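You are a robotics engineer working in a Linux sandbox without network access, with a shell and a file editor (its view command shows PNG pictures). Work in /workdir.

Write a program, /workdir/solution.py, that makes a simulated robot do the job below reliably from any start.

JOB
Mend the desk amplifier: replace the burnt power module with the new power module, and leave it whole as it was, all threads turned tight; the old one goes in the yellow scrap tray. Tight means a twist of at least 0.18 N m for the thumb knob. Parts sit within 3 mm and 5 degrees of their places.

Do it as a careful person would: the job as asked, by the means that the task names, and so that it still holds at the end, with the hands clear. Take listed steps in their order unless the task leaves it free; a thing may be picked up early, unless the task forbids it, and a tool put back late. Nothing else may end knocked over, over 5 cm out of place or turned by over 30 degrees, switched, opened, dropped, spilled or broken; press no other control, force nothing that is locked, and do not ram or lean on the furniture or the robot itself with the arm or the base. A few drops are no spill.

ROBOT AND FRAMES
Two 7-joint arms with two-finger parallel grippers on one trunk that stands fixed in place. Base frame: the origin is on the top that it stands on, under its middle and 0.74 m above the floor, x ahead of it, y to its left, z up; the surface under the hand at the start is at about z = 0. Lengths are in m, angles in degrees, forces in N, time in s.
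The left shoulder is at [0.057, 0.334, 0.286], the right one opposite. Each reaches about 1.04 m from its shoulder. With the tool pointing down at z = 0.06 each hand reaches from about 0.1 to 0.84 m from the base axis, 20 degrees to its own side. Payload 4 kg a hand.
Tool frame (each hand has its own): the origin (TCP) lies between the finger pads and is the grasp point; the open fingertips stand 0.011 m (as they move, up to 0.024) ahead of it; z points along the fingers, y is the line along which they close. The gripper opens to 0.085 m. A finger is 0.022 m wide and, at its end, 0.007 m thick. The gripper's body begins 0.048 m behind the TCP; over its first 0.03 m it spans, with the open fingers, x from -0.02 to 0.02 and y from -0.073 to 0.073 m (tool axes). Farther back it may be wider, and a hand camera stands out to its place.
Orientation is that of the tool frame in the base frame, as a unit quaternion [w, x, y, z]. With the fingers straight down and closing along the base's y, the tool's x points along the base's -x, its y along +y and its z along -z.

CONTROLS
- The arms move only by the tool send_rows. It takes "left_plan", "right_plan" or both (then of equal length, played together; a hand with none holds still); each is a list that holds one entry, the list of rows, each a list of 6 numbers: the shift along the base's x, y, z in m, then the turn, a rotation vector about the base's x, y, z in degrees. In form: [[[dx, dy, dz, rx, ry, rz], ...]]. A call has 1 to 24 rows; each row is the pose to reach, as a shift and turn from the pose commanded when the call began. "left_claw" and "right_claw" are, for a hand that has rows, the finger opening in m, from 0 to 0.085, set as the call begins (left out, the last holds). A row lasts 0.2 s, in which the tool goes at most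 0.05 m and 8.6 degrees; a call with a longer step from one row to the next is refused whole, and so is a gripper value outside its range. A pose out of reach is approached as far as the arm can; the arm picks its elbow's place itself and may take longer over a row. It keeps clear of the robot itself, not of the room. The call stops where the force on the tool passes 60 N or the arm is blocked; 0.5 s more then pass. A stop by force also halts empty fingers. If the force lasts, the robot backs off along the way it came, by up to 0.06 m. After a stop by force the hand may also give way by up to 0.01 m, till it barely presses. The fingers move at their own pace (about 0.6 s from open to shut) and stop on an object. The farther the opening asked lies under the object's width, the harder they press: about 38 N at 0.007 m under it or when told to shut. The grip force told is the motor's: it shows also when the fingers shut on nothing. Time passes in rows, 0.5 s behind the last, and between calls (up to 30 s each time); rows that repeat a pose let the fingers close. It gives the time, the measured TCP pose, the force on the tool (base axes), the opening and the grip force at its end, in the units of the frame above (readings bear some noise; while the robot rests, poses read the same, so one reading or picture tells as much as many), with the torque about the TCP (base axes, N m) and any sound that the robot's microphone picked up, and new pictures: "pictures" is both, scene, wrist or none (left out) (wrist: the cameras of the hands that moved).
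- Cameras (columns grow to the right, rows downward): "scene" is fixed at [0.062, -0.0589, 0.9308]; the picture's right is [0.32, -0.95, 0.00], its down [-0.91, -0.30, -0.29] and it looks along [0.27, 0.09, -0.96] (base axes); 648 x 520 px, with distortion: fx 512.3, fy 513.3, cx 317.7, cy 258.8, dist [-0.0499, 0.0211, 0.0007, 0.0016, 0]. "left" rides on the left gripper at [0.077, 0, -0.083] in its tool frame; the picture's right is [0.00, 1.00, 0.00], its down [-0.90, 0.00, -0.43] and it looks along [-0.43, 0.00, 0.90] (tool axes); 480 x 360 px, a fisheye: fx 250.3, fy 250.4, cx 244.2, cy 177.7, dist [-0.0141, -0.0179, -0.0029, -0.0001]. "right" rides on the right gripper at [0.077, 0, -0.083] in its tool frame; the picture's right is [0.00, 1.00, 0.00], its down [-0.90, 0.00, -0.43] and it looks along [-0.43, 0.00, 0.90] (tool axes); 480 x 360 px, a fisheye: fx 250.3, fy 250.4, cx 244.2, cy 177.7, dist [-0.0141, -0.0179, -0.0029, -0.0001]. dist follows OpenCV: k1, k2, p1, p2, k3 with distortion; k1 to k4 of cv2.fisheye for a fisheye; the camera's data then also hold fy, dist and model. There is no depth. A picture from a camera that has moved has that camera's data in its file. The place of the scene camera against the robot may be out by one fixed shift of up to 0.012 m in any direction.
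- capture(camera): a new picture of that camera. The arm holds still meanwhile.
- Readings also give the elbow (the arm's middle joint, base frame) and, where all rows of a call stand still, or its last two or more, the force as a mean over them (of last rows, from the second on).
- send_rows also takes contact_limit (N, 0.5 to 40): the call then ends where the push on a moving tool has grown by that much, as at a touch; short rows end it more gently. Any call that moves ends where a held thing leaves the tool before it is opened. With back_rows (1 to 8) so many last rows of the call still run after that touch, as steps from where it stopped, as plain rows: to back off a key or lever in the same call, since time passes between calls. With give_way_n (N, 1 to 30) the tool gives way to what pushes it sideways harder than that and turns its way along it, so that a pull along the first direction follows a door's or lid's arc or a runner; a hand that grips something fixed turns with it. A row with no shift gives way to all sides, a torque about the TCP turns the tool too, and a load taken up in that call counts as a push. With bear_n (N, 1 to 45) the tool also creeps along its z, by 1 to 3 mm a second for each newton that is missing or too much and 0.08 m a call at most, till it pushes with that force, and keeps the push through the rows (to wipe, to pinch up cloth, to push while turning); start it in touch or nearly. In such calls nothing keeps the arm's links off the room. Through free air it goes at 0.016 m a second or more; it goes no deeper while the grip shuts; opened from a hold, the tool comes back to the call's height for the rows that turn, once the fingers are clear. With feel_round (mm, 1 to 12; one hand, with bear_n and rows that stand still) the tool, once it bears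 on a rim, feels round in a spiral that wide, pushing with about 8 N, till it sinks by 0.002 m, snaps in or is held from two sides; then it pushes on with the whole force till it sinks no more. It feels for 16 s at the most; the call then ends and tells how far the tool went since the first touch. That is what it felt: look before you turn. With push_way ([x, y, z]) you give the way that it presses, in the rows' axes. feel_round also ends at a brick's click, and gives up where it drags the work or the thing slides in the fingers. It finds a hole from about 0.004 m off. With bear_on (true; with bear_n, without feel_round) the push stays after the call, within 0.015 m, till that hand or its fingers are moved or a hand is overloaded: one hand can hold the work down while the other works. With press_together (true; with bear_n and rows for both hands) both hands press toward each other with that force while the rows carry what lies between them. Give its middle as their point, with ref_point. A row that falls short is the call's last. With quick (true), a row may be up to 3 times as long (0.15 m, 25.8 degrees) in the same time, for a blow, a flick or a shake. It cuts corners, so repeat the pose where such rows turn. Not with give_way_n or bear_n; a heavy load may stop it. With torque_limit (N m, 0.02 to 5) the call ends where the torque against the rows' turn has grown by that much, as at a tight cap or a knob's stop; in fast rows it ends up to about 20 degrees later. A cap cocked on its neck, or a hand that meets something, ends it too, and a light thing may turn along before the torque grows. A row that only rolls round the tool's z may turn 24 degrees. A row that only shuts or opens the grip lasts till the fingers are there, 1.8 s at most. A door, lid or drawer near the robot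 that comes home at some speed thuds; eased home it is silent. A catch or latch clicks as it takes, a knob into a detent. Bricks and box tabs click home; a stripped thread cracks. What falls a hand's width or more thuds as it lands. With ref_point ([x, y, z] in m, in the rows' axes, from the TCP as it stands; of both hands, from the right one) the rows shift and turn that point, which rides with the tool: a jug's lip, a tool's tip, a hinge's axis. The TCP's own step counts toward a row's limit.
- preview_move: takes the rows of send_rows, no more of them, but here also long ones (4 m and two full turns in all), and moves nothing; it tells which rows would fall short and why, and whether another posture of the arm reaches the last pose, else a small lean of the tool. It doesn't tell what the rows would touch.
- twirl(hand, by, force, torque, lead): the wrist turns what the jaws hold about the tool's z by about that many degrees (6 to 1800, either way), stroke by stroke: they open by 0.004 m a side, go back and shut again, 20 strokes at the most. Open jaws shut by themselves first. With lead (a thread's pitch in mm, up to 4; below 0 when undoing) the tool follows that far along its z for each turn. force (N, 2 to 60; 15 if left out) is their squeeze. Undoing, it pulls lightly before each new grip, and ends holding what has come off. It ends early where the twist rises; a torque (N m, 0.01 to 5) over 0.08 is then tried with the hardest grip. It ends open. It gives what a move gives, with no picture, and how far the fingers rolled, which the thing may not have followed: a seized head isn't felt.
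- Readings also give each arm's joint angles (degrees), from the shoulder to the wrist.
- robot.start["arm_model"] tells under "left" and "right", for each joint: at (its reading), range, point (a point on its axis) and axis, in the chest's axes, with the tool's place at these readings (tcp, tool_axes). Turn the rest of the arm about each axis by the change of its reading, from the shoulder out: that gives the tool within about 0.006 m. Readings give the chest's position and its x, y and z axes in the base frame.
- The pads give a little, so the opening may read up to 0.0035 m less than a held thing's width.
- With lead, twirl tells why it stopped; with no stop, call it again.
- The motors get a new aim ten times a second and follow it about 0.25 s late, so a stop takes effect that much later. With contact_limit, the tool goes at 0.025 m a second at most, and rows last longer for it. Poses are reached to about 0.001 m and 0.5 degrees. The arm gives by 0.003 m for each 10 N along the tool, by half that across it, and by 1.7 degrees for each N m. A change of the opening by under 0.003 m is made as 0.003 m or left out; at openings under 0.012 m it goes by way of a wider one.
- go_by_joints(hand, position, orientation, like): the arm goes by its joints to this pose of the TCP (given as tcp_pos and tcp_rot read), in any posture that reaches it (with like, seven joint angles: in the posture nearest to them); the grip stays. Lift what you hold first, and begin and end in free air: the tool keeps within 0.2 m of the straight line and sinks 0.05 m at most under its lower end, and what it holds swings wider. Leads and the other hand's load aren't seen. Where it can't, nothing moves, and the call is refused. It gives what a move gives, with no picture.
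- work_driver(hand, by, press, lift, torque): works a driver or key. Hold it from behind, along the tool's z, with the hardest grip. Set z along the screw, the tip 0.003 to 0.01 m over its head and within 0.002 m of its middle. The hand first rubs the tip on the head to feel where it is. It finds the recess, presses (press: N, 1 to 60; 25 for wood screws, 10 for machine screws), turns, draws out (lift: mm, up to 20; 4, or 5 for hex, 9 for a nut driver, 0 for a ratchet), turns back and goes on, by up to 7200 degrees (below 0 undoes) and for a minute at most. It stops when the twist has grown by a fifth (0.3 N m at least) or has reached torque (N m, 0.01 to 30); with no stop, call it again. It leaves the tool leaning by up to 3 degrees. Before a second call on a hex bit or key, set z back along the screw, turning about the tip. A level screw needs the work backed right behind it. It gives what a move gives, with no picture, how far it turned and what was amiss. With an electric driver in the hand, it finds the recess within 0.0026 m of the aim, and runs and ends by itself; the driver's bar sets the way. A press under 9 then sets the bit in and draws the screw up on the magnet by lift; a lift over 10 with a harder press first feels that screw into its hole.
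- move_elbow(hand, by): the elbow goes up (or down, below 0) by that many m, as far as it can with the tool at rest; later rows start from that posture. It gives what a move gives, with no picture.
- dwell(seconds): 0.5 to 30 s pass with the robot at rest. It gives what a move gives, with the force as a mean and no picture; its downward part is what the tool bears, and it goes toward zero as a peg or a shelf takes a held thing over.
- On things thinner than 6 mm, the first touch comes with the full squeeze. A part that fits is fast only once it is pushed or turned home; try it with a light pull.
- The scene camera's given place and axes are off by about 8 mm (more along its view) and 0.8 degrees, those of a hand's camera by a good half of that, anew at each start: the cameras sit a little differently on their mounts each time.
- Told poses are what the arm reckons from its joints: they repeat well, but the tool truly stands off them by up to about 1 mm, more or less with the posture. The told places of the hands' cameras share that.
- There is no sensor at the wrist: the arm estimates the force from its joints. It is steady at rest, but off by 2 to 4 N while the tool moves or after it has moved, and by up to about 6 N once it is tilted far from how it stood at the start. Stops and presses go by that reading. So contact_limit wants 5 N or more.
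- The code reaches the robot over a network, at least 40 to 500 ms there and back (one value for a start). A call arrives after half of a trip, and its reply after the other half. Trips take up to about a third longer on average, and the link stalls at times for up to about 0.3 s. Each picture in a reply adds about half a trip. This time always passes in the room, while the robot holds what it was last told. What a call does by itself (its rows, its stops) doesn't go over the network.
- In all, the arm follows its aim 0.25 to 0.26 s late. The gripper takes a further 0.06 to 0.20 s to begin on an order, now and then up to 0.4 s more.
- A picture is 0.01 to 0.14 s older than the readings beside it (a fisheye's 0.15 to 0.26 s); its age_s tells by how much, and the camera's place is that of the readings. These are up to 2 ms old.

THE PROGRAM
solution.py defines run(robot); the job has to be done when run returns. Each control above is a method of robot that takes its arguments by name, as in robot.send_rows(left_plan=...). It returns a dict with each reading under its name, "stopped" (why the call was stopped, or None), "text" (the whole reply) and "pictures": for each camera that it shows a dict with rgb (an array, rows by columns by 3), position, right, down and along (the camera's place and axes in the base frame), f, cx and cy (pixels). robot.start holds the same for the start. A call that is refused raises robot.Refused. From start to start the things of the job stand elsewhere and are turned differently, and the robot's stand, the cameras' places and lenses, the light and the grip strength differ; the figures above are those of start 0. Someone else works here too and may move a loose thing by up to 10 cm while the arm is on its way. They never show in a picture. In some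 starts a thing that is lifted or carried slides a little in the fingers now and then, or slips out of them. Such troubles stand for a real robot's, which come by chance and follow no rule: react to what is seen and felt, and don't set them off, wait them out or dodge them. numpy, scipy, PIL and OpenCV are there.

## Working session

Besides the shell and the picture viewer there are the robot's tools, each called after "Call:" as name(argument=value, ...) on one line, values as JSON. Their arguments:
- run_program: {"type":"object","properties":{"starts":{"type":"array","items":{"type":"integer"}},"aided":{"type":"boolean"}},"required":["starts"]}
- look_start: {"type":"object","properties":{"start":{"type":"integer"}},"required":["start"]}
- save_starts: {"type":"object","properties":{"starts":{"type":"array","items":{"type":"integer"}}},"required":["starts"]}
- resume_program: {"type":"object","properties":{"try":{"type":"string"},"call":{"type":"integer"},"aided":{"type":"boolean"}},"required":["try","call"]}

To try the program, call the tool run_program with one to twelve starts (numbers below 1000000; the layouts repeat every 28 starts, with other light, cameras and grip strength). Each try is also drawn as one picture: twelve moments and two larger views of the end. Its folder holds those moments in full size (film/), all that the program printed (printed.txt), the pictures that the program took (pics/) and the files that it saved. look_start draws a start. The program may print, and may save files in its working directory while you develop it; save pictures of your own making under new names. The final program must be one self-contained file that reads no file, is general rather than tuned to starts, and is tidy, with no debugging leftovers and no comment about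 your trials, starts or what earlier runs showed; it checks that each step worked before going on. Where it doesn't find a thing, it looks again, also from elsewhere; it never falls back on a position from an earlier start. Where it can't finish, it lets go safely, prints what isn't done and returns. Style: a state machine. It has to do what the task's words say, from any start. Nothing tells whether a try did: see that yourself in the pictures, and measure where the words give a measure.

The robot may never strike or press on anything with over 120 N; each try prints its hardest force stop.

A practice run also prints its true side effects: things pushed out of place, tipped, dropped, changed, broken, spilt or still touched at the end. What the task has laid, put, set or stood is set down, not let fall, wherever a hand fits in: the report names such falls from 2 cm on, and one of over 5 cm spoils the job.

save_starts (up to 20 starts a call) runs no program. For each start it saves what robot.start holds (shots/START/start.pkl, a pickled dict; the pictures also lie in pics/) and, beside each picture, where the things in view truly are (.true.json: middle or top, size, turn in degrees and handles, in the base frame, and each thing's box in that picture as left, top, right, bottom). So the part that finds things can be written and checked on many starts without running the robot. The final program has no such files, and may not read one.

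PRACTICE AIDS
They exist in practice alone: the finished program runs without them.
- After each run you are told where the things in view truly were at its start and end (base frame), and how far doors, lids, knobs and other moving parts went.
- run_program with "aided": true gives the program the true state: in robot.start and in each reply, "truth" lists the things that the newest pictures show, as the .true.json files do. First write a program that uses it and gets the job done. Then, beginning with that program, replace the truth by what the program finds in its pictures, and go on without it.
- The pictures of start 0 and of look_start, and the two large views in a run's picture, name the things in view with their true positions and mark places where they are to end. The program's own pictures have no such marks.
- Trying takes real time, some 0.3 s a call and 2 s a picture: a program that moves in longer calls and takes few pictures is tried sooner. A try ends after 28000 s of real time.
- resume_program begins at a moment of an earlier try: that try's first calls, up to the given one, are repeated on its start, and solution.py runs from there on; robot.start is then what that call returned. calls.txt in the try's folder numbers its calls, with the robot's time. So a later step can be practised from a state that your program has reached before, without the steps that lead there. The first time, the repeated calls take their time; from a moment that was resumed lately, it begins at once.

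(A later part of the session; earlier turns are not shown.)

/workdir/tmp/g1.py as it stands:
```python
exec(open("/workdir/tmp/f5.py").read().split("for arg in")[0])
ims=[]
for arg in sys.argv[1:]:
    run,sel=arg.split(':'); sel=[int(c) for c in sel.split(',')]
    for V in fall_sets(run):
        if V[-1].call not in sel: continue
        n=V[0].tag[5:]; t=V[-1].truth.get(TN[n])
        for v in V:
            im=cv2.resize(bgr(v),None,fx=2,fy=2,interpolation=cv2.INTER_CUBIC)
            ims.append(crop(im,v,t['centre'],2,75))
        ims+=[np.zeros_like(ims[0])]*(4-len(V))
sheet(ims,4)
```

```bash
cd /workdir; cat dev/src/26_fallen.py; cat tmp/f5.py; cat dev/fall.py
```

```text
# ---------------------------------------------------------------- finding what has fallen

DEEPEST_SHADOW = -0.75
LEAST_EVIDENCE = 0.27
CONTRAST_WEIGHT = 0.3
LOOSELY = (0.01, 0.01, 0.01, 8, 8, 20)
ANY_WAY, ALONG_TABLE = np.ones(6), np.array([1, 1, 0, 0, 0, 1])


class Layer:
    """What a view shows of a grid's cells, lifted to a height, in a room whose things are known."""

    def __init__(self, view, grid, height, room):
        logs, self.seen = grid.project(view, height)
        self.shades = (logs - table_colour(view)) @ SHADES.T
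        light = cv2.morphologyEx(self.shades[..., 0], cv2.MORPH_CLOSE, np.ones([1 + 2 * int(0.018 / grid.cell)] * 2))
        self.shades[..., 0] -= np.maximum(light, DEEPEST_SHADOW)
        self.eye, self.points = view.camera[:3, 3], grid.points + [0, 0, height]
        self.behind = self.eye + (self.points - self.eye) * self.eye[2] / (self.eye[2] - height)
        self.over_table = GROUND.read(room.open_ground, self.behind) > -0.003
        self.things = sorted(room.things, key=lambda thing: -thing.pose[2, 3])

    def having(self, colour):
        """The cells that have that colour, though neither another thing nor the background accounts for it."""
        has = self.seen & self.over_table & (colour.within(self.shades) > 0)
        unmet = has.copy()
        for thing in self.things:
            alike = [part for part in thing.parts if part.colour in (colour, DARK, GREY)]
            has[unmet] &= ~hidden_by(self.eye, self.behind[unmet], thing.pose, alike, 0.003)
            unmet[unmet] = ~hidden_by(self.eye, self.behind[unmet], thing.pose, thing.parts)
        return has * colour.within(self.shades)

    def likeness(self, colour):
        """How well the cells have that colour, from its weight down to minus that; 0 where that cannot be told."""
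        lacks = self.seen & (colour.within(self.shades) < 0)
        for thing in self.things:
            lacks[lacks] = ~hidden_by(self.eye, self.points[lacks], thing.pose, thing.parts)
        return np.float32(colour.weight * (self.having(colour) + lacks * colour.within(self.shades)))

    def contrast(self):
        """How far the cells stand out from a plainly painted thing behind them, from 0 to 1."""
        contrast, unmet = np.zeros(self.seen.shape, np.float32), self.seen.copy()
        for thing in self.things:
            met = unmet.copy()
            met[unmet] = hidden_by(self.eye, self.behind[unmet], thing.pose, thing.parts)
            unmet &= ~met
            if thing.paint is not None:
                contrast[met] = np.maximum(-thing.paint.within(self.shades[met]), 0)
        return contrast


def likely_spots(thing, views, room, count=3):
    """Places at any height where the views agree that the thing's main colour stands out."""
    heights, width = np.arange(0.01, 0.09, 0.012), 0.33 * thing.size[0] / GROUND.cell
    scores = []
    for height in heights:
        maps = np.float32([Layer(view, GROUND, height, room).having(thing.main_part.colour) for view in views])
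        agreed = np.median(maps, axis=0) + maps.min(axis=0)
        scores.append(cv2.GaussianBlur(agreed, (0, 0), width) - cv2.GaussianBlur(agreed, (0, 0), 2 * width))
    scores = np.where(room.off_table(GROUND), 0, scores)
    for _ in range(count):
        level, *cell = np.unravel_index(scores.argmax(), scores.shape)
        if scores.max() > 0.01:
            yield GROUND.points[tuple(cell)] + [0, 0, heights[level]]
        scores[:, np.linalg.norm(GROUND.points - GROUND.points[tuple(cell)], axis=2) < 0.8 * thing.size[0]] = 0


class Overlay:
    """Finds a thing's pose near a spot by painting its parts into the views until they agree best."""

    def __init__(self, thing, views, spot, room):
        self.thing, self.spot, self.room = thing, spot, room
        self.grid = Grid(spot[:2], [0.8 * thing.size[0] + 0.02] * 2, 0.0005 + 0.01 * thing.size[0])
        self.eyes = np.array([view.camera[:3, 3] for view in views])
        self.maps = [[layer.likeness(part.colour) for part in thing.parts] + CONTRAST_WEIGHT * layer.contrast()
                     for layer in (Layer(view, self.grid, spot[2], room) for view in views)]
        self.chance = np.random.default_rng(0)

    def painted(self, pose):
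        """For each view, the number of the part that shows in each cell, counted from 1."""
        hulls = []
        for part in self.thing.parts:
            rays = placed(pose, part.corners) - self.eyes[:, None]
            points = self.eyes[:, None] + rays * (self.spot[2] - self.eyes[:, None, 2:]) / rays[..., 2:]
            hulls.append(np.int32(16 * (points - self.grid.points[0, 0])[..., 1::-1] / self.grid.cell))
        for number, height in enumerate(placed(inverse(pose), self.eyes)[:, 2]):
            canvas = np.zeros(self.grid.points.shape[:2], np.uint8)
            for index in range(len(hulls))[::1 if height > 0.01 else -1]:
                cv2.fillConvexPoly(canvas, cv2.convexHull(hulls[index][number]), index + 1, shift=4)
            yield canvas

    def gain(self, pose):
        """The sum of the likenesses under the painted parts."""
        return sum(np.choose(canvas, [0, *maps]).sum() for canvas, maps in zip(self.painted(pose), self.maps))

    def agreement(self, pose):
        """The share of the greatest gain that this pose has, less the share of its surroundings in the main colour."""
        weights = np.array([0, *(part.colour.weight for part in self.thing.parts)])
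        most, around = 1e-9, []
        for canvas, maps in zip(self.painted(pose), self.maps):
            main = maps[self.thing.parts.index(self.thing.main_part)]
            most += weights[canvas].sum()
            around.append(main[(cv2.dilate(canvas, np.ones((13, 13))) > 0) & (canvas == 0)])
        return self.gain(pose) / most - np.mean(np.concatenate([[0], *around]) > 0)

    def improved(self, poses, freedom):
        """Better the poses by random steps, ever smaller ones on ever fewer; gives the best gain and its pose."""
        rated = [(self.gain(pose), pose) for pose in poses if tilt_of(pose) <= self.thing.most_tilt]
        full_step = freedom * np.repeat([0.004 + 0.05 * self.thing.size[0], 14], 3)
        for keep, steps, scale in ((60, 30, 1.0), (16, 70, 0.5), (5, 120, 0.25), (2, 200, 0.1)):
            rated = best_first(rated)[:keep]
            for number in list(range(len(rated))) * steps:
                pose = rated[number][1]
                step = scale * full_step * self.chance.normal(size=6) * (self.chance.random(6) < 0.5)
                pivot = upright(*self.thing.middle(pose))
                trial = self.thing.above_table(pivot @ twist(step) @ inverse(pivot) @ pose)
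                if tilt_of(trial) <= self.thing.most_tilt:
                    rated[number] = best_first([rated[number], (self.gain(trial), trial)])[0]
        return best_first(rated)[0]

    def best_pose(self):
        """The pose that agrees best, or one at rest on the bare table that does nearly as well."""
        thing, to_middle = self.thing, upright(z=-self.thing.size[2] / 2)
        turns = self.chance.normal(size=(2400, 4))
        turns[::4, :2] *= 0.05
        guesses = [frame(self.chance.normal(self.spot, 0.006), axes) @ to_middle
                   for axes in Rotation.from_quat(turns).as_matrix()]
        gain, pose = self.improved(map(thing.above_table, guesses), ANY_WAY)
        middle = thing.middle(pose)
        if self.room.bare_under(middle):
            guesses = [upright(*middle[:2], 0, yaw_of(pose) + turn) @ thing.lying(tilt)
                       for turn in range(0, 360, 90) for tilt in (0, 180, *thing.sides)]
            resting_gain, resting = self.improved(guesses, ALONG_TABLE)
            pose = resting if resting_gain > 0.88 * gain else pose
        return pose


def fit_standing(thing, views, near, room):
    """The best fit on the edges of a thing that stands more or less upright near a pose, and the share for it."""
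    level = upright(*thing.middle(near) - [0, 0, thing.size[2] / 2], yaw_of(near))
    guesses = [raised(guess, -drop) @ upright(yaw=turn) for guess in (level, near) if tilt_of(guess) < 35
               for drop in (0, 0.008) for turn in ((0, 180) if thing.period == 360 else (0,))]
    pose, support = max((fit_pose(views, thing, guess, LOOSELY, WIDE) for guess in guesses), key=lambda fit: fit[1])
    on_table = tilt_of(pose) < 10 and pose[2, 3] < 0.003 and room.bare_under(pose[:3, 3])
    return levelled(pose, 0.0) if on_table else pose, support


def find_fallen(thing, views, spots, room):
    """Poses for a thing that lies anyhow near these spots, the best first; far from its last place, fewer count."""
    rated = []
    for pose in (Overlay(thing, views, spot, room).best_pose() for spot in spots):
        standing, support = fit_standing(thing, views, pose, room)
        if support > (0.58 if thing.period else 0.75):      # most edges of a round thing also fit it upside down
            pose = standing
        evidence = Overlay(thing, views, thing.middle(pose), room).agreement(pose) + max(support - 0.55, 0)
        if not room.fills(thing.middle(pose)):
            rated.append((evidence / (1 + min(apart(pose, thing.pose), 0.25)), pose))
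    return [pose for merit, pose in best_first(rated) if merit > LEAST_EVIDENCE]


def is_upside_down(thing, views):
    """Colours hardly tell on which face a round thing lies; True if it seemed upright but its edges do not fit that."""
    return not (thing.period or thing.astray) and fit_pose(views, thing, thing.pose, ON_GROUND, WIDE)[1] < 0.7


exec(open("/workdir/dev/fall.py").read())
def ground_of(run):
    L=pickle.load(open('/workdir/runs/%s/log.pkl'%run,'rb')); g=[s[2] for e in L for s in e.get('states',[]) if s[2] is not None]
    return g[-1] if g else ground_of(('027_start%s' if run.endswith('37') else '022_start%s')%run.split('start')[1])
for arg in sys.argv[1:]:
    run,*sel=arg.split(':'); sel=[int(c) for c in sel[0].split(',')] if sel else None; ground=ground_of(run)
    for V in fall_sets(run):
        if sel and V[-1].call not in sel: continue
        n=V[0].tag[5:]; t=V[-1].truth.get(TN[n]); T=V[0].things; th=T[n]
        room=Room([o for o in T.values() if o is not th],ground); t0=time.time()
        ps=find_fallen(th,V,likely_spots(th,V,room),room)
        print(run,V[-1].call,n,len(V),'z%.2f'%V[0].tool[2,3],t and ('tilt',t['tilt'],t['centre']),'|',' ; '.join('%.2f %s tilt %.0f'%(Overlay(th,V,th.middle(p),room).agreement(p),th.middle(p).round(3) if not t else ((th.middle(p)-t['centre'])*1e3).round(0),tilt_of(p)) for p in ps),'%.0fs'%(time.time()-t0),flush=True)
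exec(open('/workdir/dev/vis.py').read()); exec(load_src('26'))
import time
def fall_sets(run):
    out=[]
    for v in log_views(run):
        if v.tag.startswith('FALL') and (v.tool[2,3]>0.19 or int(run[:3])>25):
            if out and len(out[-1])<4 and np.linalg.norm(v.tool[:3,3]-out[-1][-1].tool[:3,3])<0.005: out[-1].append(v)
            else: out.append([v])
    return out
def overlay(S,V,pose,n=240):
    out=[]
    for v,c in zip(V,S.painted(pose)):
        im=cv2.resize(np.uint8((1.4*(np.exp(S.grid.project(v,S.spot[2])[0])-8)).clip(0,255))[...,::-1],(n,n),interpolation=cv2.INTER_CUBIC)
        c=cv2.resize(c,(n,n),interpolation=cv2.INTER_NEAREST)
        im[cv2.morphologyEx(c,cv2.MORPH_GRADIENT,np.ones((2,2)))>0]=(0,255,255); out.append(im)
    return out
```

```bash
cd /workdir; python3 tmp/g1.py 042_start21:484,592,705,821,891 && echo ok
```

```text
ok
```

View /workdir/tmp/m1.png

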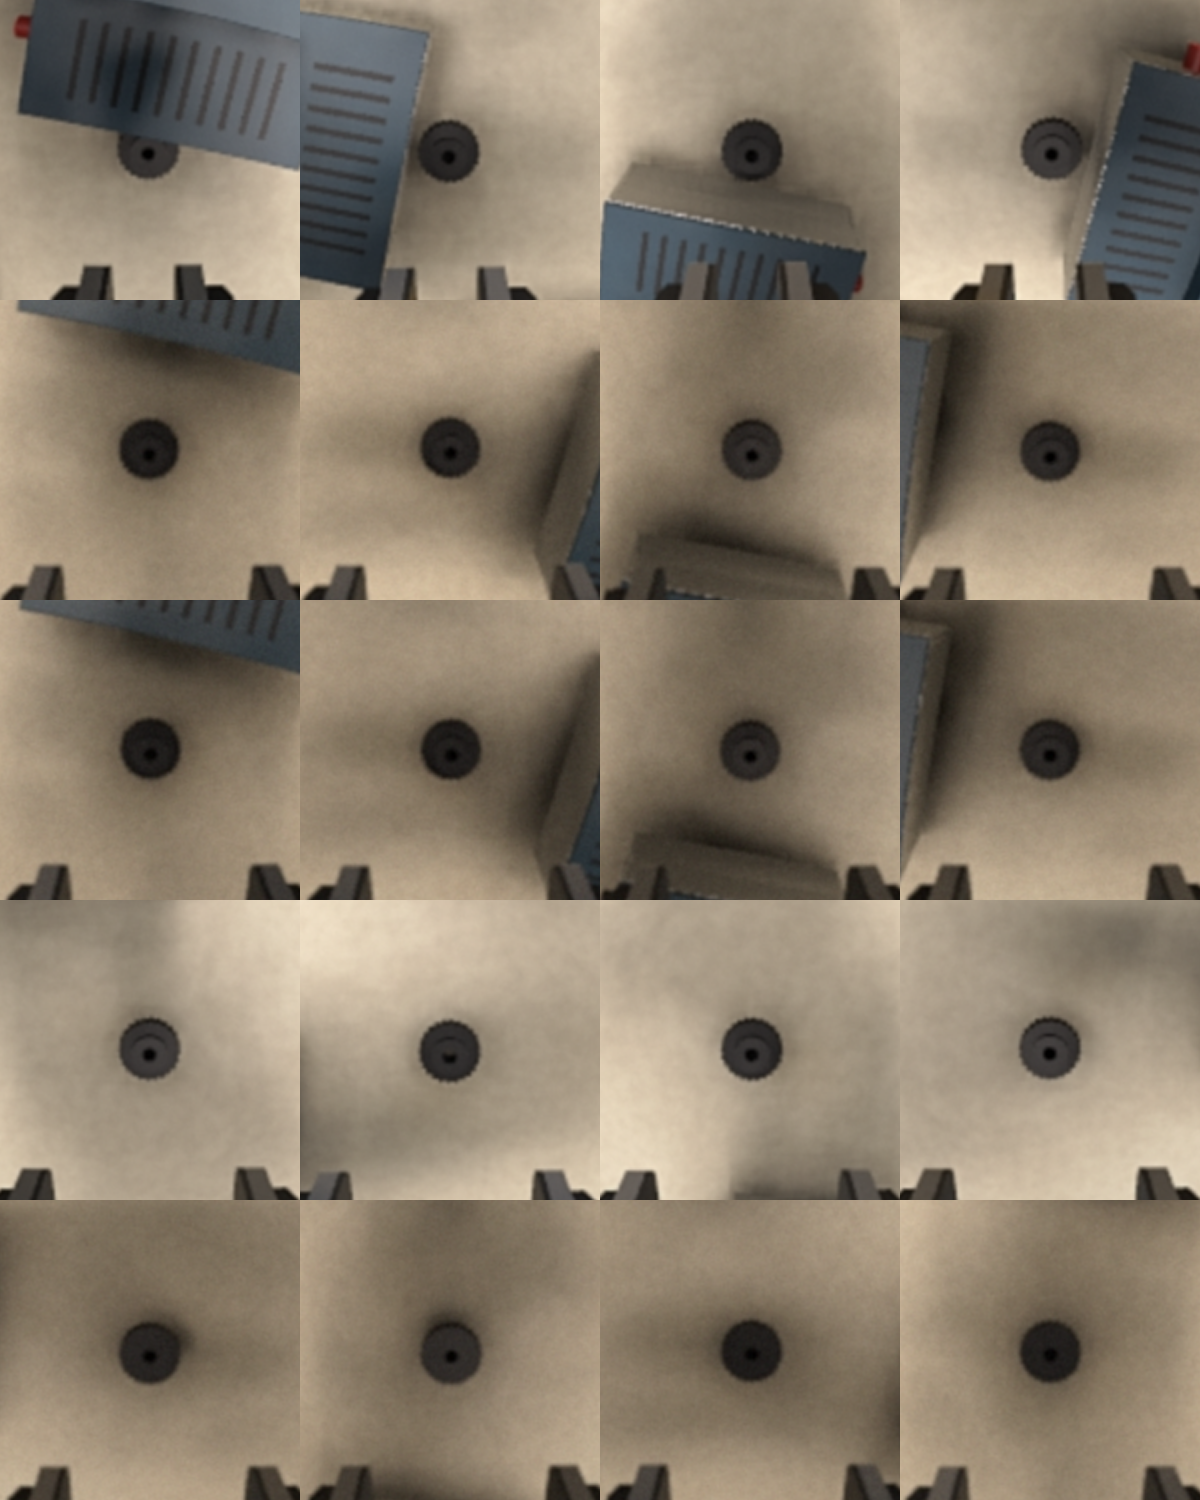

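```bash
cd /workdir; cat dev/src/20_view.py dev/src/24_find.py; cat dev/vis.py
```

```text
# ---------------------------------------------------------------- seeing

def hidden_by(eye, points, pose, solids, margin=0.0):
    """Which points the solids, taken as boxes in the pose's frame, hide from the eye."""
    back = inverse(pose)
    start = placed(back, eye)
    ray = placed(back, points) - start
    ray[np.abs(ray) < 1e-9] = 1e-9
    hidden = np.zeros(len(ray), bool)
    for solid in solids:
        a, b = (solid.low - margin - start) / ray, (solid.high + margin - start) / ray
        enter, leave = np.minimum(a, b).max(axis=1), np.maximum(a, b).min(axis=1)
        hidden |= (enter < leave) & (enter < 0.995) & (leave > 0)
    return hidden


class View:
    """A picture from a hand's fisheye camera."""

    def __init__(self, picture, hand):
        self.hand, self.tool = hand, hand.pose
        self.rgb = np.asarray(picture["rgb"], np.float32)
        self.focal = np.array([picture["f"], picture["fy"]])
        self.centre = np.array([picture["cx"], picture["cy"]])
        self.bend = picture["dist"]
        half, tip = hand.opening / 2, fingertip_lead(hand.opening)
        self.gripper = [Solid((-0.04, 0.028), 0.06, (-0.2, -0.048))]
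        for side in (-1, 1):
            for x, inner, outer, front in ((0.014, -0.003, 0.011, 0.002), (0.02, -0.001, 0.02, -0.025),
                                           (0.022, -0.001, 0.075 - half, -0.04)):
                y = sorted((side * (half + inner), side * (half + outer)))
                self.gripper.append(Solid(x, y, (-0.08, tip + front)))
        self.load = hand.load
        self.load_pose = None if hand.load is None else hand.load.pose

    @property
    def camera(self):
        return self.tool @ self.hand.lens

    def pixels(self, points, camera=None):
        x, y, z = placed(inverse(self.camera if camera is None else camera), points).T
        off_axis = np.maximum(np.hypot(x, y), 1e-9)
        angle = np.arctan2(off_axis, z)
        radius = angle * (1 + sum(k * angle ** (2 * n + 2) for n, k in enumerate(self.bend)))
        return self.centre + self.focal * np.column_stack([x, y]) * (radius / off_axis)[:, None]

    def shows(self, points, owner=None):
        """Which points are in the picture, and not behind the gripper or a load other than their owner."""
        camera, spots = self.camera, self.pixels(points)
        height, width = self.rgb.shape[:2]
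        seen = np.all((spots > 4) & (spots < [width - 5, height - 5]), axis=1)
        seen &= unit(points - camera[:3, 3]) @ camera[:3, 2] > math.cos(math.radians(56))
        seen &= ~hidden_by(camera[:3, 3], points, self.tool, self.gripper)
        if self.load not in (None, owner):
            seen &= ~hidden_by(camera[:3, 3], points, self.load_pose, self.load.parts, 0.002)
        return seen

    def colours(self, spots):
        """Colours at a two-dimensional array of picture places."""
        return cv2.remap(self.rgb, spots.astype(np.float32), None, cv2.INTER_CUBIC, borderMode=cv2.BORDER_REPLICATE)


STEP, LINE = 0, 1
BRIGHT, DARK_BLUE = (0.7, 0.3, 0.0), (0.0, -0.4, -0.6)
NOT_RED, NOT_DARK_RED = (-1.0, 0.8, 0.2), (-0.6, 1.0, 0.0)


def marks(points, outward, colour, kind=STEP, drop=0.0):
    """Rows that describe an edge: where it runs, and that this mix of colours rises outward or peaks on it.

    With a drop the edge is that of a wall so high: seen from outside, the wall's foot makes the outline.
    """
    points = np.asarray(points, float)
    rest = np.broadcast_to([*colour, kind, drop], (len(points), 5))
    return np.hstack([points, np.broadcast_to(outward, points.shape), rest])


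def straight(a, b, colour, kind=STEP, drop=0.0, spacing=0.003):
    """An edge from a to b; outward is to its right, seen from above."""
    way = np.subtract(b, a)
    count = max(2, round(np.linalg.norm(way) / spacing))
    points = a + way * np.linspace(0.5 / count, 1 - 0.5 / count, count)[:, None]
    return marks(points, unit(np.cross(way, [0, 0, 1])), colour, kind, drop)


def rectangle(half_x, half_y, z, colour, kind=STEP, drop=0.0, spacing=0.003, middle=(0, 0)):
    corners = np.array([(1, -1, 0), (1, 1, 0), (-1, 1, 0), (-1, -1, 0)]) * [half_x, half_y, 0] + [*middle, z]
    ends = [(a + 0.002 * unit(b - a), b - 0.002 * unit(b - a)) for a, b in zip(corners, np.roll(corners, -1, 0))]
    return np.vstack([straight(a, b, colour, kind, drop, spacing) for a, b in ends])


def circle(radius, z, colour, drop=0.0, count=24, middle=(0, 0)):
    angles = np.linspace(0, 2 * np.pi, count, endpoint=False)
    outward = np.column_stack([np.cos(angles), np.sin(angles), np.zeros(count)])
    return marks(radius * outward + [*middle, z], outward, colour, drop=drop)


@dataclass
class Match:
    """Edge points of a thing, and where a picture shows them."""
    view: View
    points: np.ndarray
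    spots: np.ndarray
    normals: np.ndarray
    expected: int

    def misses(self, pose, camera=None):
        return np.sum((self.view.pixels(placed(pose, self.points), camera) - self.spots) * self.normals, axis=1)


def support_of(misses, matches):
    """The share of the edge points in view that lie where they should."""
    return np.sum(np.abs(misses) < 0.9) / max(sum(match.expected for match in matches), 12)


def match_edges(view, thing, edges, pose, reach):
    """Search the picture across each edge, up to reach pixels from where the pose puts it."""
    eye = view.camera[:3, 3]
    points, outward = edges[:, :3].copy(), edges[:, 3:6]
    facing = np.sum((placed(inverse(pose), eye) - points) * outward, axis=1) > 0
    points[:, 2] -= edges[:, 10] * facing
    world = placed(pose, points)
    seen = view.shows(world, thing) & ~hidden_by(eye, world, pose, thing.screens)
    edges, points, outward, world = edges[seen], points[seen], outward[seen], world[seen]
    if not len(points):
        return Match(view, points, np.zeros((0, 2)), np.zeros((0, 2)), 0)
    spots = view.pixels(world)
    along = unit(view.pixels(placed(pose, points + 5e-4 * np.cross([0, 0, 1], outward))) - spots)
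    normals = along[:, ::-1] * [1, -1]
    normals *= np.sign(np.sum((view.pixels(placed(pose, points + 5e-4 * outward)) - spots) * normals, axis=1))[:, None]
    taps = np.arange(-3.5, 3.6, 0.5)
    offsets = np.arange(-reach - 4, reach + 4.1, 0.5)
    across = spots[:, None] + offsets[:, None] * normals[:, None]
    colours = sum(view.colours(across + shift * along[:, None]) for shift in (-1.2, 0, 1.2)) / 3
    windows = np.lib.stride_tricks.sliding_window_view(np.einsum("nkc,nc->nk", colours, edges[:, 6:9]), len(taps), 1)
    bell = np.exp(-taps ** 2 / 2)
    step, line = taps * bell, (1 - taps ** 2) * bell
    line -= line.mean()
    kernels = np.array([2 * kernel / np.abs(kernel).sum() for kernel in (step, line)])
    response = np.einsum("nkt,nt->nk", windows, kernels[edges[:, 9].astype(int)])
    offsets = offsets[len(taps) // 2 + 1:-(len(taps) // 2 + 1)]
    before, middle, after = response[:, :-2], response[:, 1:-1], response[:, 2:]
    peaks = np.where((middle > before) & (middle >= after), middle, 0) * np.exp(-(offsets / reach) ** 2)
    pick = np.arange(len(points)), peaks.argmax(axis=1)
    found = (peaks[pick] > 0) & (middle[pick] > 1.5 + 0.025 * colours.mean(axis=(1, 2)))
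    curve = np.minimum(before[pick] - 2 * middle[pick] + after[pick], -1e-6)
    offset = offsets[pick[1]] + 0.25 * (before[pick] - after[pick]) / curve
    return Match(view, points[found], (spots + offset[:, None] * normals)[found], normals[found], len(points))


def solve_robustly(misses, spread, scale, guess=None):
    """Parameters that bring the misses (pixels) to zero; they are expected within spread of zero."""
    spread = np.asarray(spread, float)
    units = np.zeros(len(spread)) if guess is None else guess / spread
    now = misses(units * spread)
    slopes = np.column_stack([(misses((units + 1e-3 * row) * spread) - now) * 1e3 for row in np.eye(len(spread))])
    base = now - slopes @ units
    for width in scale * np.array([8, 4, 2, 1, 1, 1]):
        weights = 1 / (1 + ((base + slopes @ units) / width) ** 2) ** 2
        weighted = slopes.T * weights
        units = np.linalg.solve(weighted @ slopes + np.eye(len(spread)), -weighted @ base)
    return units * spread


ON_GROUND = (0.03, 0.03, 5e-4, 1e-3, 1e-3, 30)
ROUGHLY_ON_GROUND = (0.03, 0.03, 0.008, 0.6, 0.6, 30)
WIDE, NARROW = (10, 5, 2.5, 1.5), (3, 2, 1.5)       # pixels to search, round after round


def fit_pose(views, thing, pose, spread, reaches, pivot=None, step=(0,) * 6):
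    """Refine a thing's pose on its edges; gives the pose and the share of edges that bear it out.

    The spread tells how freely it may shift along and turn about the pivot's axes; the search begins a step away.
    """
    pivot = levelled(pose, pose[2, 3]) if pivot is None else pivot
    rest = inverse(pivot) @ pose

    def moved(by):
        return pivot @ twist(by) @ rest

    def misses(by):
        trial = moved(by)
        return np.concatenate([match.misses(trial) for match in matches])

    step = np.array(step, float)
    for reach in reaches:
        edges = thing.outline if reach > 3 else thing.edges
        matches = [match_edges(view, thing, edges, moved(step), reach) for view in views]
        step = solve_robustly(misses, spread, 0.4 * reach, step)
    return moved(step), support_of(misses(step), matches)


def fit_lens(thing, stations):
    """How the camera truly sits on the hand, and the share of edges that bear it out.

    Each station is a rough pose of the thing, and views of it between which the hand only turned about its axis.
    """
    lens = stations[0][1][0].hand.lens
    spread = [0.006] * 3 + [0.6] * 3 + [0.02, 0.02, 5e-4, 0.2, 0.2, 10] * len(stations)
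    numbers, matches = [], []
    for number, (pose, views) in enumerate(stations):
        for view in views:
            own = fit_pose([view], thing, pose, ROUGHLY_ON_GROUND, (14, 8, 4, 2.5))[0]
            numbers.append(number)
            matches.append(match_edges(view, thing, thing.edges, own, 1.5))

    def misses(values):
        trial = lens @ twist(values[:6])
        poses = [pose @ twist(step) for (pose, _), step in zip(stations, values[6:].reshape(-1, 6))]
        return np.concatenate([match.misses(poses[number], match.view.tool @ trial)
                               for number, match in zip(numbers, matches)])

    values = None
    for scale in (6, 1.5, 0.7):
        values = solve_robustly(misses, spread, scale, values)
    return lens @ twist(values[:6]), support_of(misses(values), matches)


# ---------------------------------------------------------------- finding

class Grid:
    """Square cells over a part of the table."""

    def __init__(self, middle, half, cell):
        self.cell = cell
        x, y = (centre + np.arange(-reach, reach, cell) for centre, reach in zip(middle, half))
        self.points = np.stack(np.meshgrid(x, y, [0.0], indexing="ij"), axis=-1)[:, :, 0]

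    def project(self, view, height):
        """The view's log colours at the cells, lifted to that height, and which cells it shows."""
        points = self.points.reshape(-1, 3) + [0, 0, height]
        colours = view.colours(view.pixels(points).reshape(*self.points.shape[:2], 2))
        return log_colour(colours), view.shows(points).reshape(self.points.shape[:2])

    def covered_by(self, pose, size, margin=0.0):
        return np.all(np.abs(placed(inverse(pose), self.points)[..., :2]) < np.array(size[:2]) / 2 + margin, axis=2)

    def read(self, values, points):
        index = np.rint((points[..., :2] - self.points[0, 0, :2]) / self.cell).astype(int)
        index = np.clip(index, 0, np.array(values.shape) - 1)
        return values[index[..., 0], index[..., 1]]


WORK_AREA = Grid((0.17, 0.0), (0.15, 0.3), 0.01)
GROUND = Grid((0.2, 0.0), (0.36, 0.48), 0.003)


def log_colour(colours):
    return np.log(np.maximum(colours, 0) + 8)


def table_colour(view):
    """The log colour of the bare table: the brighter part of what the view shows of the work area."""
    logs, seen = WORK_AREA.project(view, 0.0)
    logs = logs[seen] if seen.sum() > 60 else log_colour(view.rgb[:180:6, ::6]).reshape(-1, 3)
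    brightness = logs.mean(axis=1)
    low, high = np.percentile(brightness, [45, 85])
    return np.median(logs[(brightness >= low) & (brightness <= high)], axis=0)


def template(thing, yaw, cell):
    """Weights that reward the thing's colour on its foot and any other in a band around it."""
    half = np.array(thing.size[:2]) / 2 if thing.period == 0 else np.abs(thing.outline[:, :2]).max(axis=0)
    band = 0.008 + 0.15 * half.min()
    count = int(np.hypot(*(half + band)) / cell)
    steps = np.arange(-count, count + 1) * cell
    points = placed(upright(yaw=-yaw), np.stack(np.meshgrid(steps, steps, [0.0], indexing="ij"), axis=-1)[:, :, 0])
    if thing.period == 0:
        beyond = np.linalg.norm(points, axis=2) - half[0]
    else:
        beyond = (np.abs(points[..., :2]) - half).max(axis=2)
    inside, around = beyond < 0, (beyond > 0.001) & (beyond < band)
    return np.float32(0.5 * inside / inside.sum() - 0.5 * around / around.sum())


def likely_poses(thing, views, grid, height, barred, count=4):
    """The places where the colours best fit the thing's shape, each with a score of at most 1."""
    total, seen_by = 0.0, 0
    for view in views:
        logs, seen = grid.project(view, height + thing.level)
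        total = total + seen * (2 * np.clip((logs - table_colour(view)) @ thing.tint, 0, 1) - 1)
        seen_by = seen_by + seen
    likeness = np.float32(total / np.maximum(seen_by, 1))
    yaws = np.arange(0, 180, 6) if thing.period else [0]
    scores = np.array([cv2.filter2D(likeness, -1, template(thing, yaw, grid.cell), borderType=cv2.BORDER_CONSTANT)
                       for yaw in yaws])
    best = np.where(barred, -1, scores.max(axis=0))
    for _ in range(count):
        cell = np.unravel_index(best.argmax(), best.shape)
        if best[cell] < 0.12:
            return
        yield upright(*grid.points[cell][:2], height, yaws[scores[:, cell[0], cell[1]].argmax()]), best[cell]
        best[np.linalg.norm(grid.points - grid.points[cell], axis=2) < 0.7 * thing.size[0]] = -1


def share_tinted(view, points, tint):
    """The share of the points that are in view and have that tint."""
    logs = log_colour(view.colours(view.pixels(points)[None])[0]) - table_colour(view)
    return float(np.mean(np.clip(logs @ tint, 0, 1) * view.shows(points)))


def share_shown(view, thing, pose):
    return view.shows(placed(pose, thing.edges[:, :3])).mean()


def fit_near(thing, view, guess, turns=(0,)):
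    """The best fit near the guess, tried with these turns; height and tilt stay as they are."""
    spread = ON_GROUND if view.hand.calibrated else ROUGHLY_ON_GROUND
    fits = [fit_pose([view], thing, guess @ upright(yaw=turn), spread, reaches)
            for turn in turns for reaches in (WIDE, NARROW)]
    pose, support = max(fits, key=lambda fit: fit[1] - 2e-4 * turned_apart(fit[0], guess))
    return slid_to(guess, pose), support


def turns_to_try(thing):
    """Colour alone gives the turn of a small thing only roughly, and not which end is which."""
    return [turn + half for turn in (0, -20, 20, 90) for half in (0, 180)] if thing.period == 360 else [0]


def find(thing, views, grid, height, barred):
    """The pose at which these views show the thing standing at that height, and the share of edges for it."""
    best, best_merit = (None, 0.0), 0.0
    for guess, score in likely_poses(thing, views, grid, height, barred):
        shares = [share_shown(view, thing, guess) for view in views]
        for index in np.argsort(shares)[::-1][:4]:
            if shares[index] > 0.45:
                pose, support = fit_near(thing, views[index], guess, turns_to_try(thing))
                merit = score + support * math.sqrt(shares[index])
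                possible = apart(pose, guess) < 0.025 and not grid.read(barred, pose[:3, 3])
                if possible and support > 0.55 and merit > best_merit:
                    best, best_merit = (pose, support), merit
    return best


IN_FINGERS = (3e-4, 2e-4, 0.004, 0.3, 2.0, 0.3)
PADS = upright(z=0.017)


def fit_load(view, thing, gripped):
    """The offset in the tool of a thing that was gripped with that offset and may since have slid and tipped."""
    fits = [fit_pose([view], thing, view.tool @ gripped, IN_FINGERS, NARROW, view.tool @ PADS, (0, 0, slide, 0, 0, 0))
            for slide in np.arange(-0.002, 0.0125, 0.002)]
    pose, support = max(fits, key=lambda fit: fit[1] - 10 * np.linalg.norm(fit[0][:3, 3] - thing.pose[:3, 3]))
    return inverse(view.tool) @ pose, support


def open_ground(views, things):
    """For each cell of GROUND, its distance to the nearest spot not seen to be bare table or one of the things."""
    known = np.any([GROUND.covered_by(thing.pose, thing.size, 0.03) for thing in things], axis=0)
    bare = known.copy()
    disc = cv2.getStructuringElement(cv2.MORPH_ELLIPSE, (7, 7))
    for view in views:
        logs, seen = GROUND.project(view, 0.0)
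        logs = cv2.GaussianBlur(logs - table_colour(view), (0, 0), 0.7).astype(np.float32)
        brightness = logs.mean(axis=2)
        plain = np.abs(logs - brightness[..., None]).max(axis=2) < 0.06
        plain &= cv2.morphologyEx(brightness, cv2.MORPH_GRADIENT, np.ones((3, 3))) < 0.11
        plain &= brightness > -0.8
        labels = cv2.connectedComponents(cv2.erode(np.uint8(plain & seen | known), disc), connectivity=4)[1]
        bare |= cv2.dilate(np.uint8(np.isin(labels, labels[known & (labels > 0)])), disc) > 0
    inside, outside = (cv2.distanceTransform(np.uint8(mask), cv2.DIST_L2, 5) for mask in (bare, ~bare))
    return (inside - outside) * GROUND.cell


# dev helpers: load sources and logged views
import pickle,glob,os,sys
def load_src(*names):
    fs=sorted(glob.glob('/workdir/dev/src/*.py'))
    return ''.join(open(f).read() for f in fs if not names or os.path.basename(f)[:2] in names)
exec(load_src('00','10','20','22','24'))
np.set_printoptions(precision=4,suppress=True,linewidth=200)
class Stub:
    def __init__(s,name): s.name=name; s.lens=None; s.load=None; s.calibrated=False
def tpose(v,name,z=0):
    t=v.truth[TN.get(name,name)]; return upright(t['centre'][0],t['centre'][1],z,t['yaw'])
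def desc(p): return '(%.4f %.4f %.4f) yaw %.2f tilt %.2f'%(*p[:3,3],yaw_of(p),tilt_of(p))
def draw(v,thing,pose,S=3,reach=2.5,im=None):
    if im is None: im=cv2.resize(bgr(v),None,fx=S,fy=S,interpolation=cv2.INTER_CUBIC)
    m=match_edges(v,thing,thing.edges,pose,reach); r=m.misses(pose)
    c=lambda a:tuple(int(round(x)) for x in (a+0.5)*S-0.5)
    for p in v.pixels(placed(pose,thing.edges[:,:3])): cv2.circle(im,c(p),0,(255,0,255),-1)
    for p,q,e in zip(v.pixels(placed(pose,m.points)),m.spots,r):
        cv2.circle(im,c(p),1,(0,255,0) if abs(e)<0.9 else (0,0,255),-1)
        if abs(e)>=0.9: cv2.line(im,c(p),c(q),(0,255,255),1)
    return im
def crop(im,v,point,S=3,half=60):
    x,y=((v.pixels(np.array([point]))[0]+0.5)*S).astype(int); h=half*S
    im=cv2.copyMakeBorder(im,2*h,2*h,2*h,2*h,0); x=int(np.clip(x,-h,480*S+h)); y=int(np.clip(y,-h,360*S+h)); return im[y+h:y+3*h,x+h:x+3*h].copy()
def ortho(v,pose,z,hx,hy,res=0.0002,grid=0.01,gain=1):
    xs=np.arange(-hx,hx,res); ys=np.arange(hy,-hy,-res); X,Y=np.meshgrid(xs,ys)
    P=placed(pose,np.stack([X,Y,0*X+z],-1).reshape(-1,3))
    im=(v.colours(v.pixels(P).reshape(*X.shape,2))[...,::-1]*gain).clip(0,255).astype(np.uint8).copy()
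    for g in np.arange(-0.2,0.2001,grid):
        for h in np.arange(-0.2,0.2001,grid):
            cv2.circle(im,(int(round((g+hx)/res)),int(round((hy-h)/res))),2 if abs(g)<1e-6 or abs(h)<1e-6 else 1,(0,255,255),-1)
    return im
def sheet(ims,cols,out='/workdir/tmp/m1.png'):
    H=max(i.shape[0] for i in ims); W=max(i.shape[1] for i in ims)
    ims=[cv2.copyMakeBorder(i,0,H-i.shape[0],0,W-i.shape[1],0) for i in ims]
    while len(ims)%cols: ims.append(np.zeros_like(ims[0]))
    cv2.imwrite(out,np.vstack([np.hstack(ims[i:i+cols]) for i in range(0,len(ims),cols)]))
def all_things(): return {t.name:t for t in (make_case(),make_lid(),make_knob(),make_tray(),make_burnt_module(),make_module('new module',NOT_RED))}
def tool_of(r,h):
    w,x,y,z=r[h+'_tcp_rot']; return frame(r[h+'_tcp_pos'],Rotation.from_quat([x,y,z,w]).as_matrix())
def log_views(run,recal=None):
    """views of a log; with recal the cameras are calibrated afresh from the survey views"""
    L=pickle.load(open(f'/workdir/runs/{run}/log.pkl','rb')); out=[]; cur=None; truth={}; told={}
    if recal is None: recal=int(run[:3])<=20
    for i,e in enumerate(L):
        r=e['rep']
        if 'left_tcp_pos' in r: cur=r
        truth={**truth,**{t['name']:t for t in r.get('truth') or []}}
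        if e['call']=='capture' and e['kw']['camera'] in HANDS and e.get('job'):
            h=e['kw']['camera']; st=Stub(h); st.pose=tool_of(cur,h); st.opening=cur[h+'_gripper_width']
            p=dict(r['pictures'][h]); p['rgb']=cv2.imdecode(p['png'],1)
            told.setdefault(h,inverse(st.pose)@frame(p['position'],Rotation.from_matrix(np.column_stack([p[k] for k in ('right','down','along')])).as_matrix()))
            job=e['job']; st.lens,st.calibrated=job['hands'][h][:2]; T=all_things()
            st.gripped=job['hands'][h][3] if len(job['hands'][h])>3 else None
            for n,(off,car,lost) in job['things'].items():
                T[n].put(off,st if car in HANDS else T.get(car))
                if car==h: st.load=T[n]
            v=View(p,st); v.things=T; v.job=job; v.tag=e['tag']; v.truth=truth; v.op=st.opening; v.call=i; v.run=run; v.told=told[h]; out.append(v)
    if recal:
        lid=make_lid()
        for h in HANDS:
            V=[v for v in out if v.hand.name==h]; S=[v for v in V if v.tag=='SURVEY']
            hi=[v for v in S if v.tool[2,3]>0.2][-4:]; lo=[v for v in S if v.tool[2,3]<0.2][-3:]; g=tpose(lo[0],'lid',0.042); m=told[h]
            for stations in ([(g,hi)],[(g,hi),(g,lo)],[(g,hi),(g,lo)]):
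                for v in V: v.hand.lens=m
                m,s=fit_lens(lid,stations)
            for v in V: v.hand.lens=m; v.hand.calibrated=True; v.cal=s
    return out
def bgr(v): return v.rgb[...,::-1].clip(0,255).astype(np.uint8).copy()
TN={'amplifier': 'amplifier case', 'lid': 'amplifier lid', 'thumb knob': 'thumb knob', 'new module': 'new power module', 'burnt module': 'burnt power module', 'scrap tray': 'yellow scrap tray'}
def d6(m): return np.r_[m[:3,3]*1e3,Rotation.from_matrix(m[:3,:3]).as_rotvec(degrees=True)]
R20=['020_start%d'%k for k in (1,3,5,6,8,9,10,11,12,14,16,21)]
```

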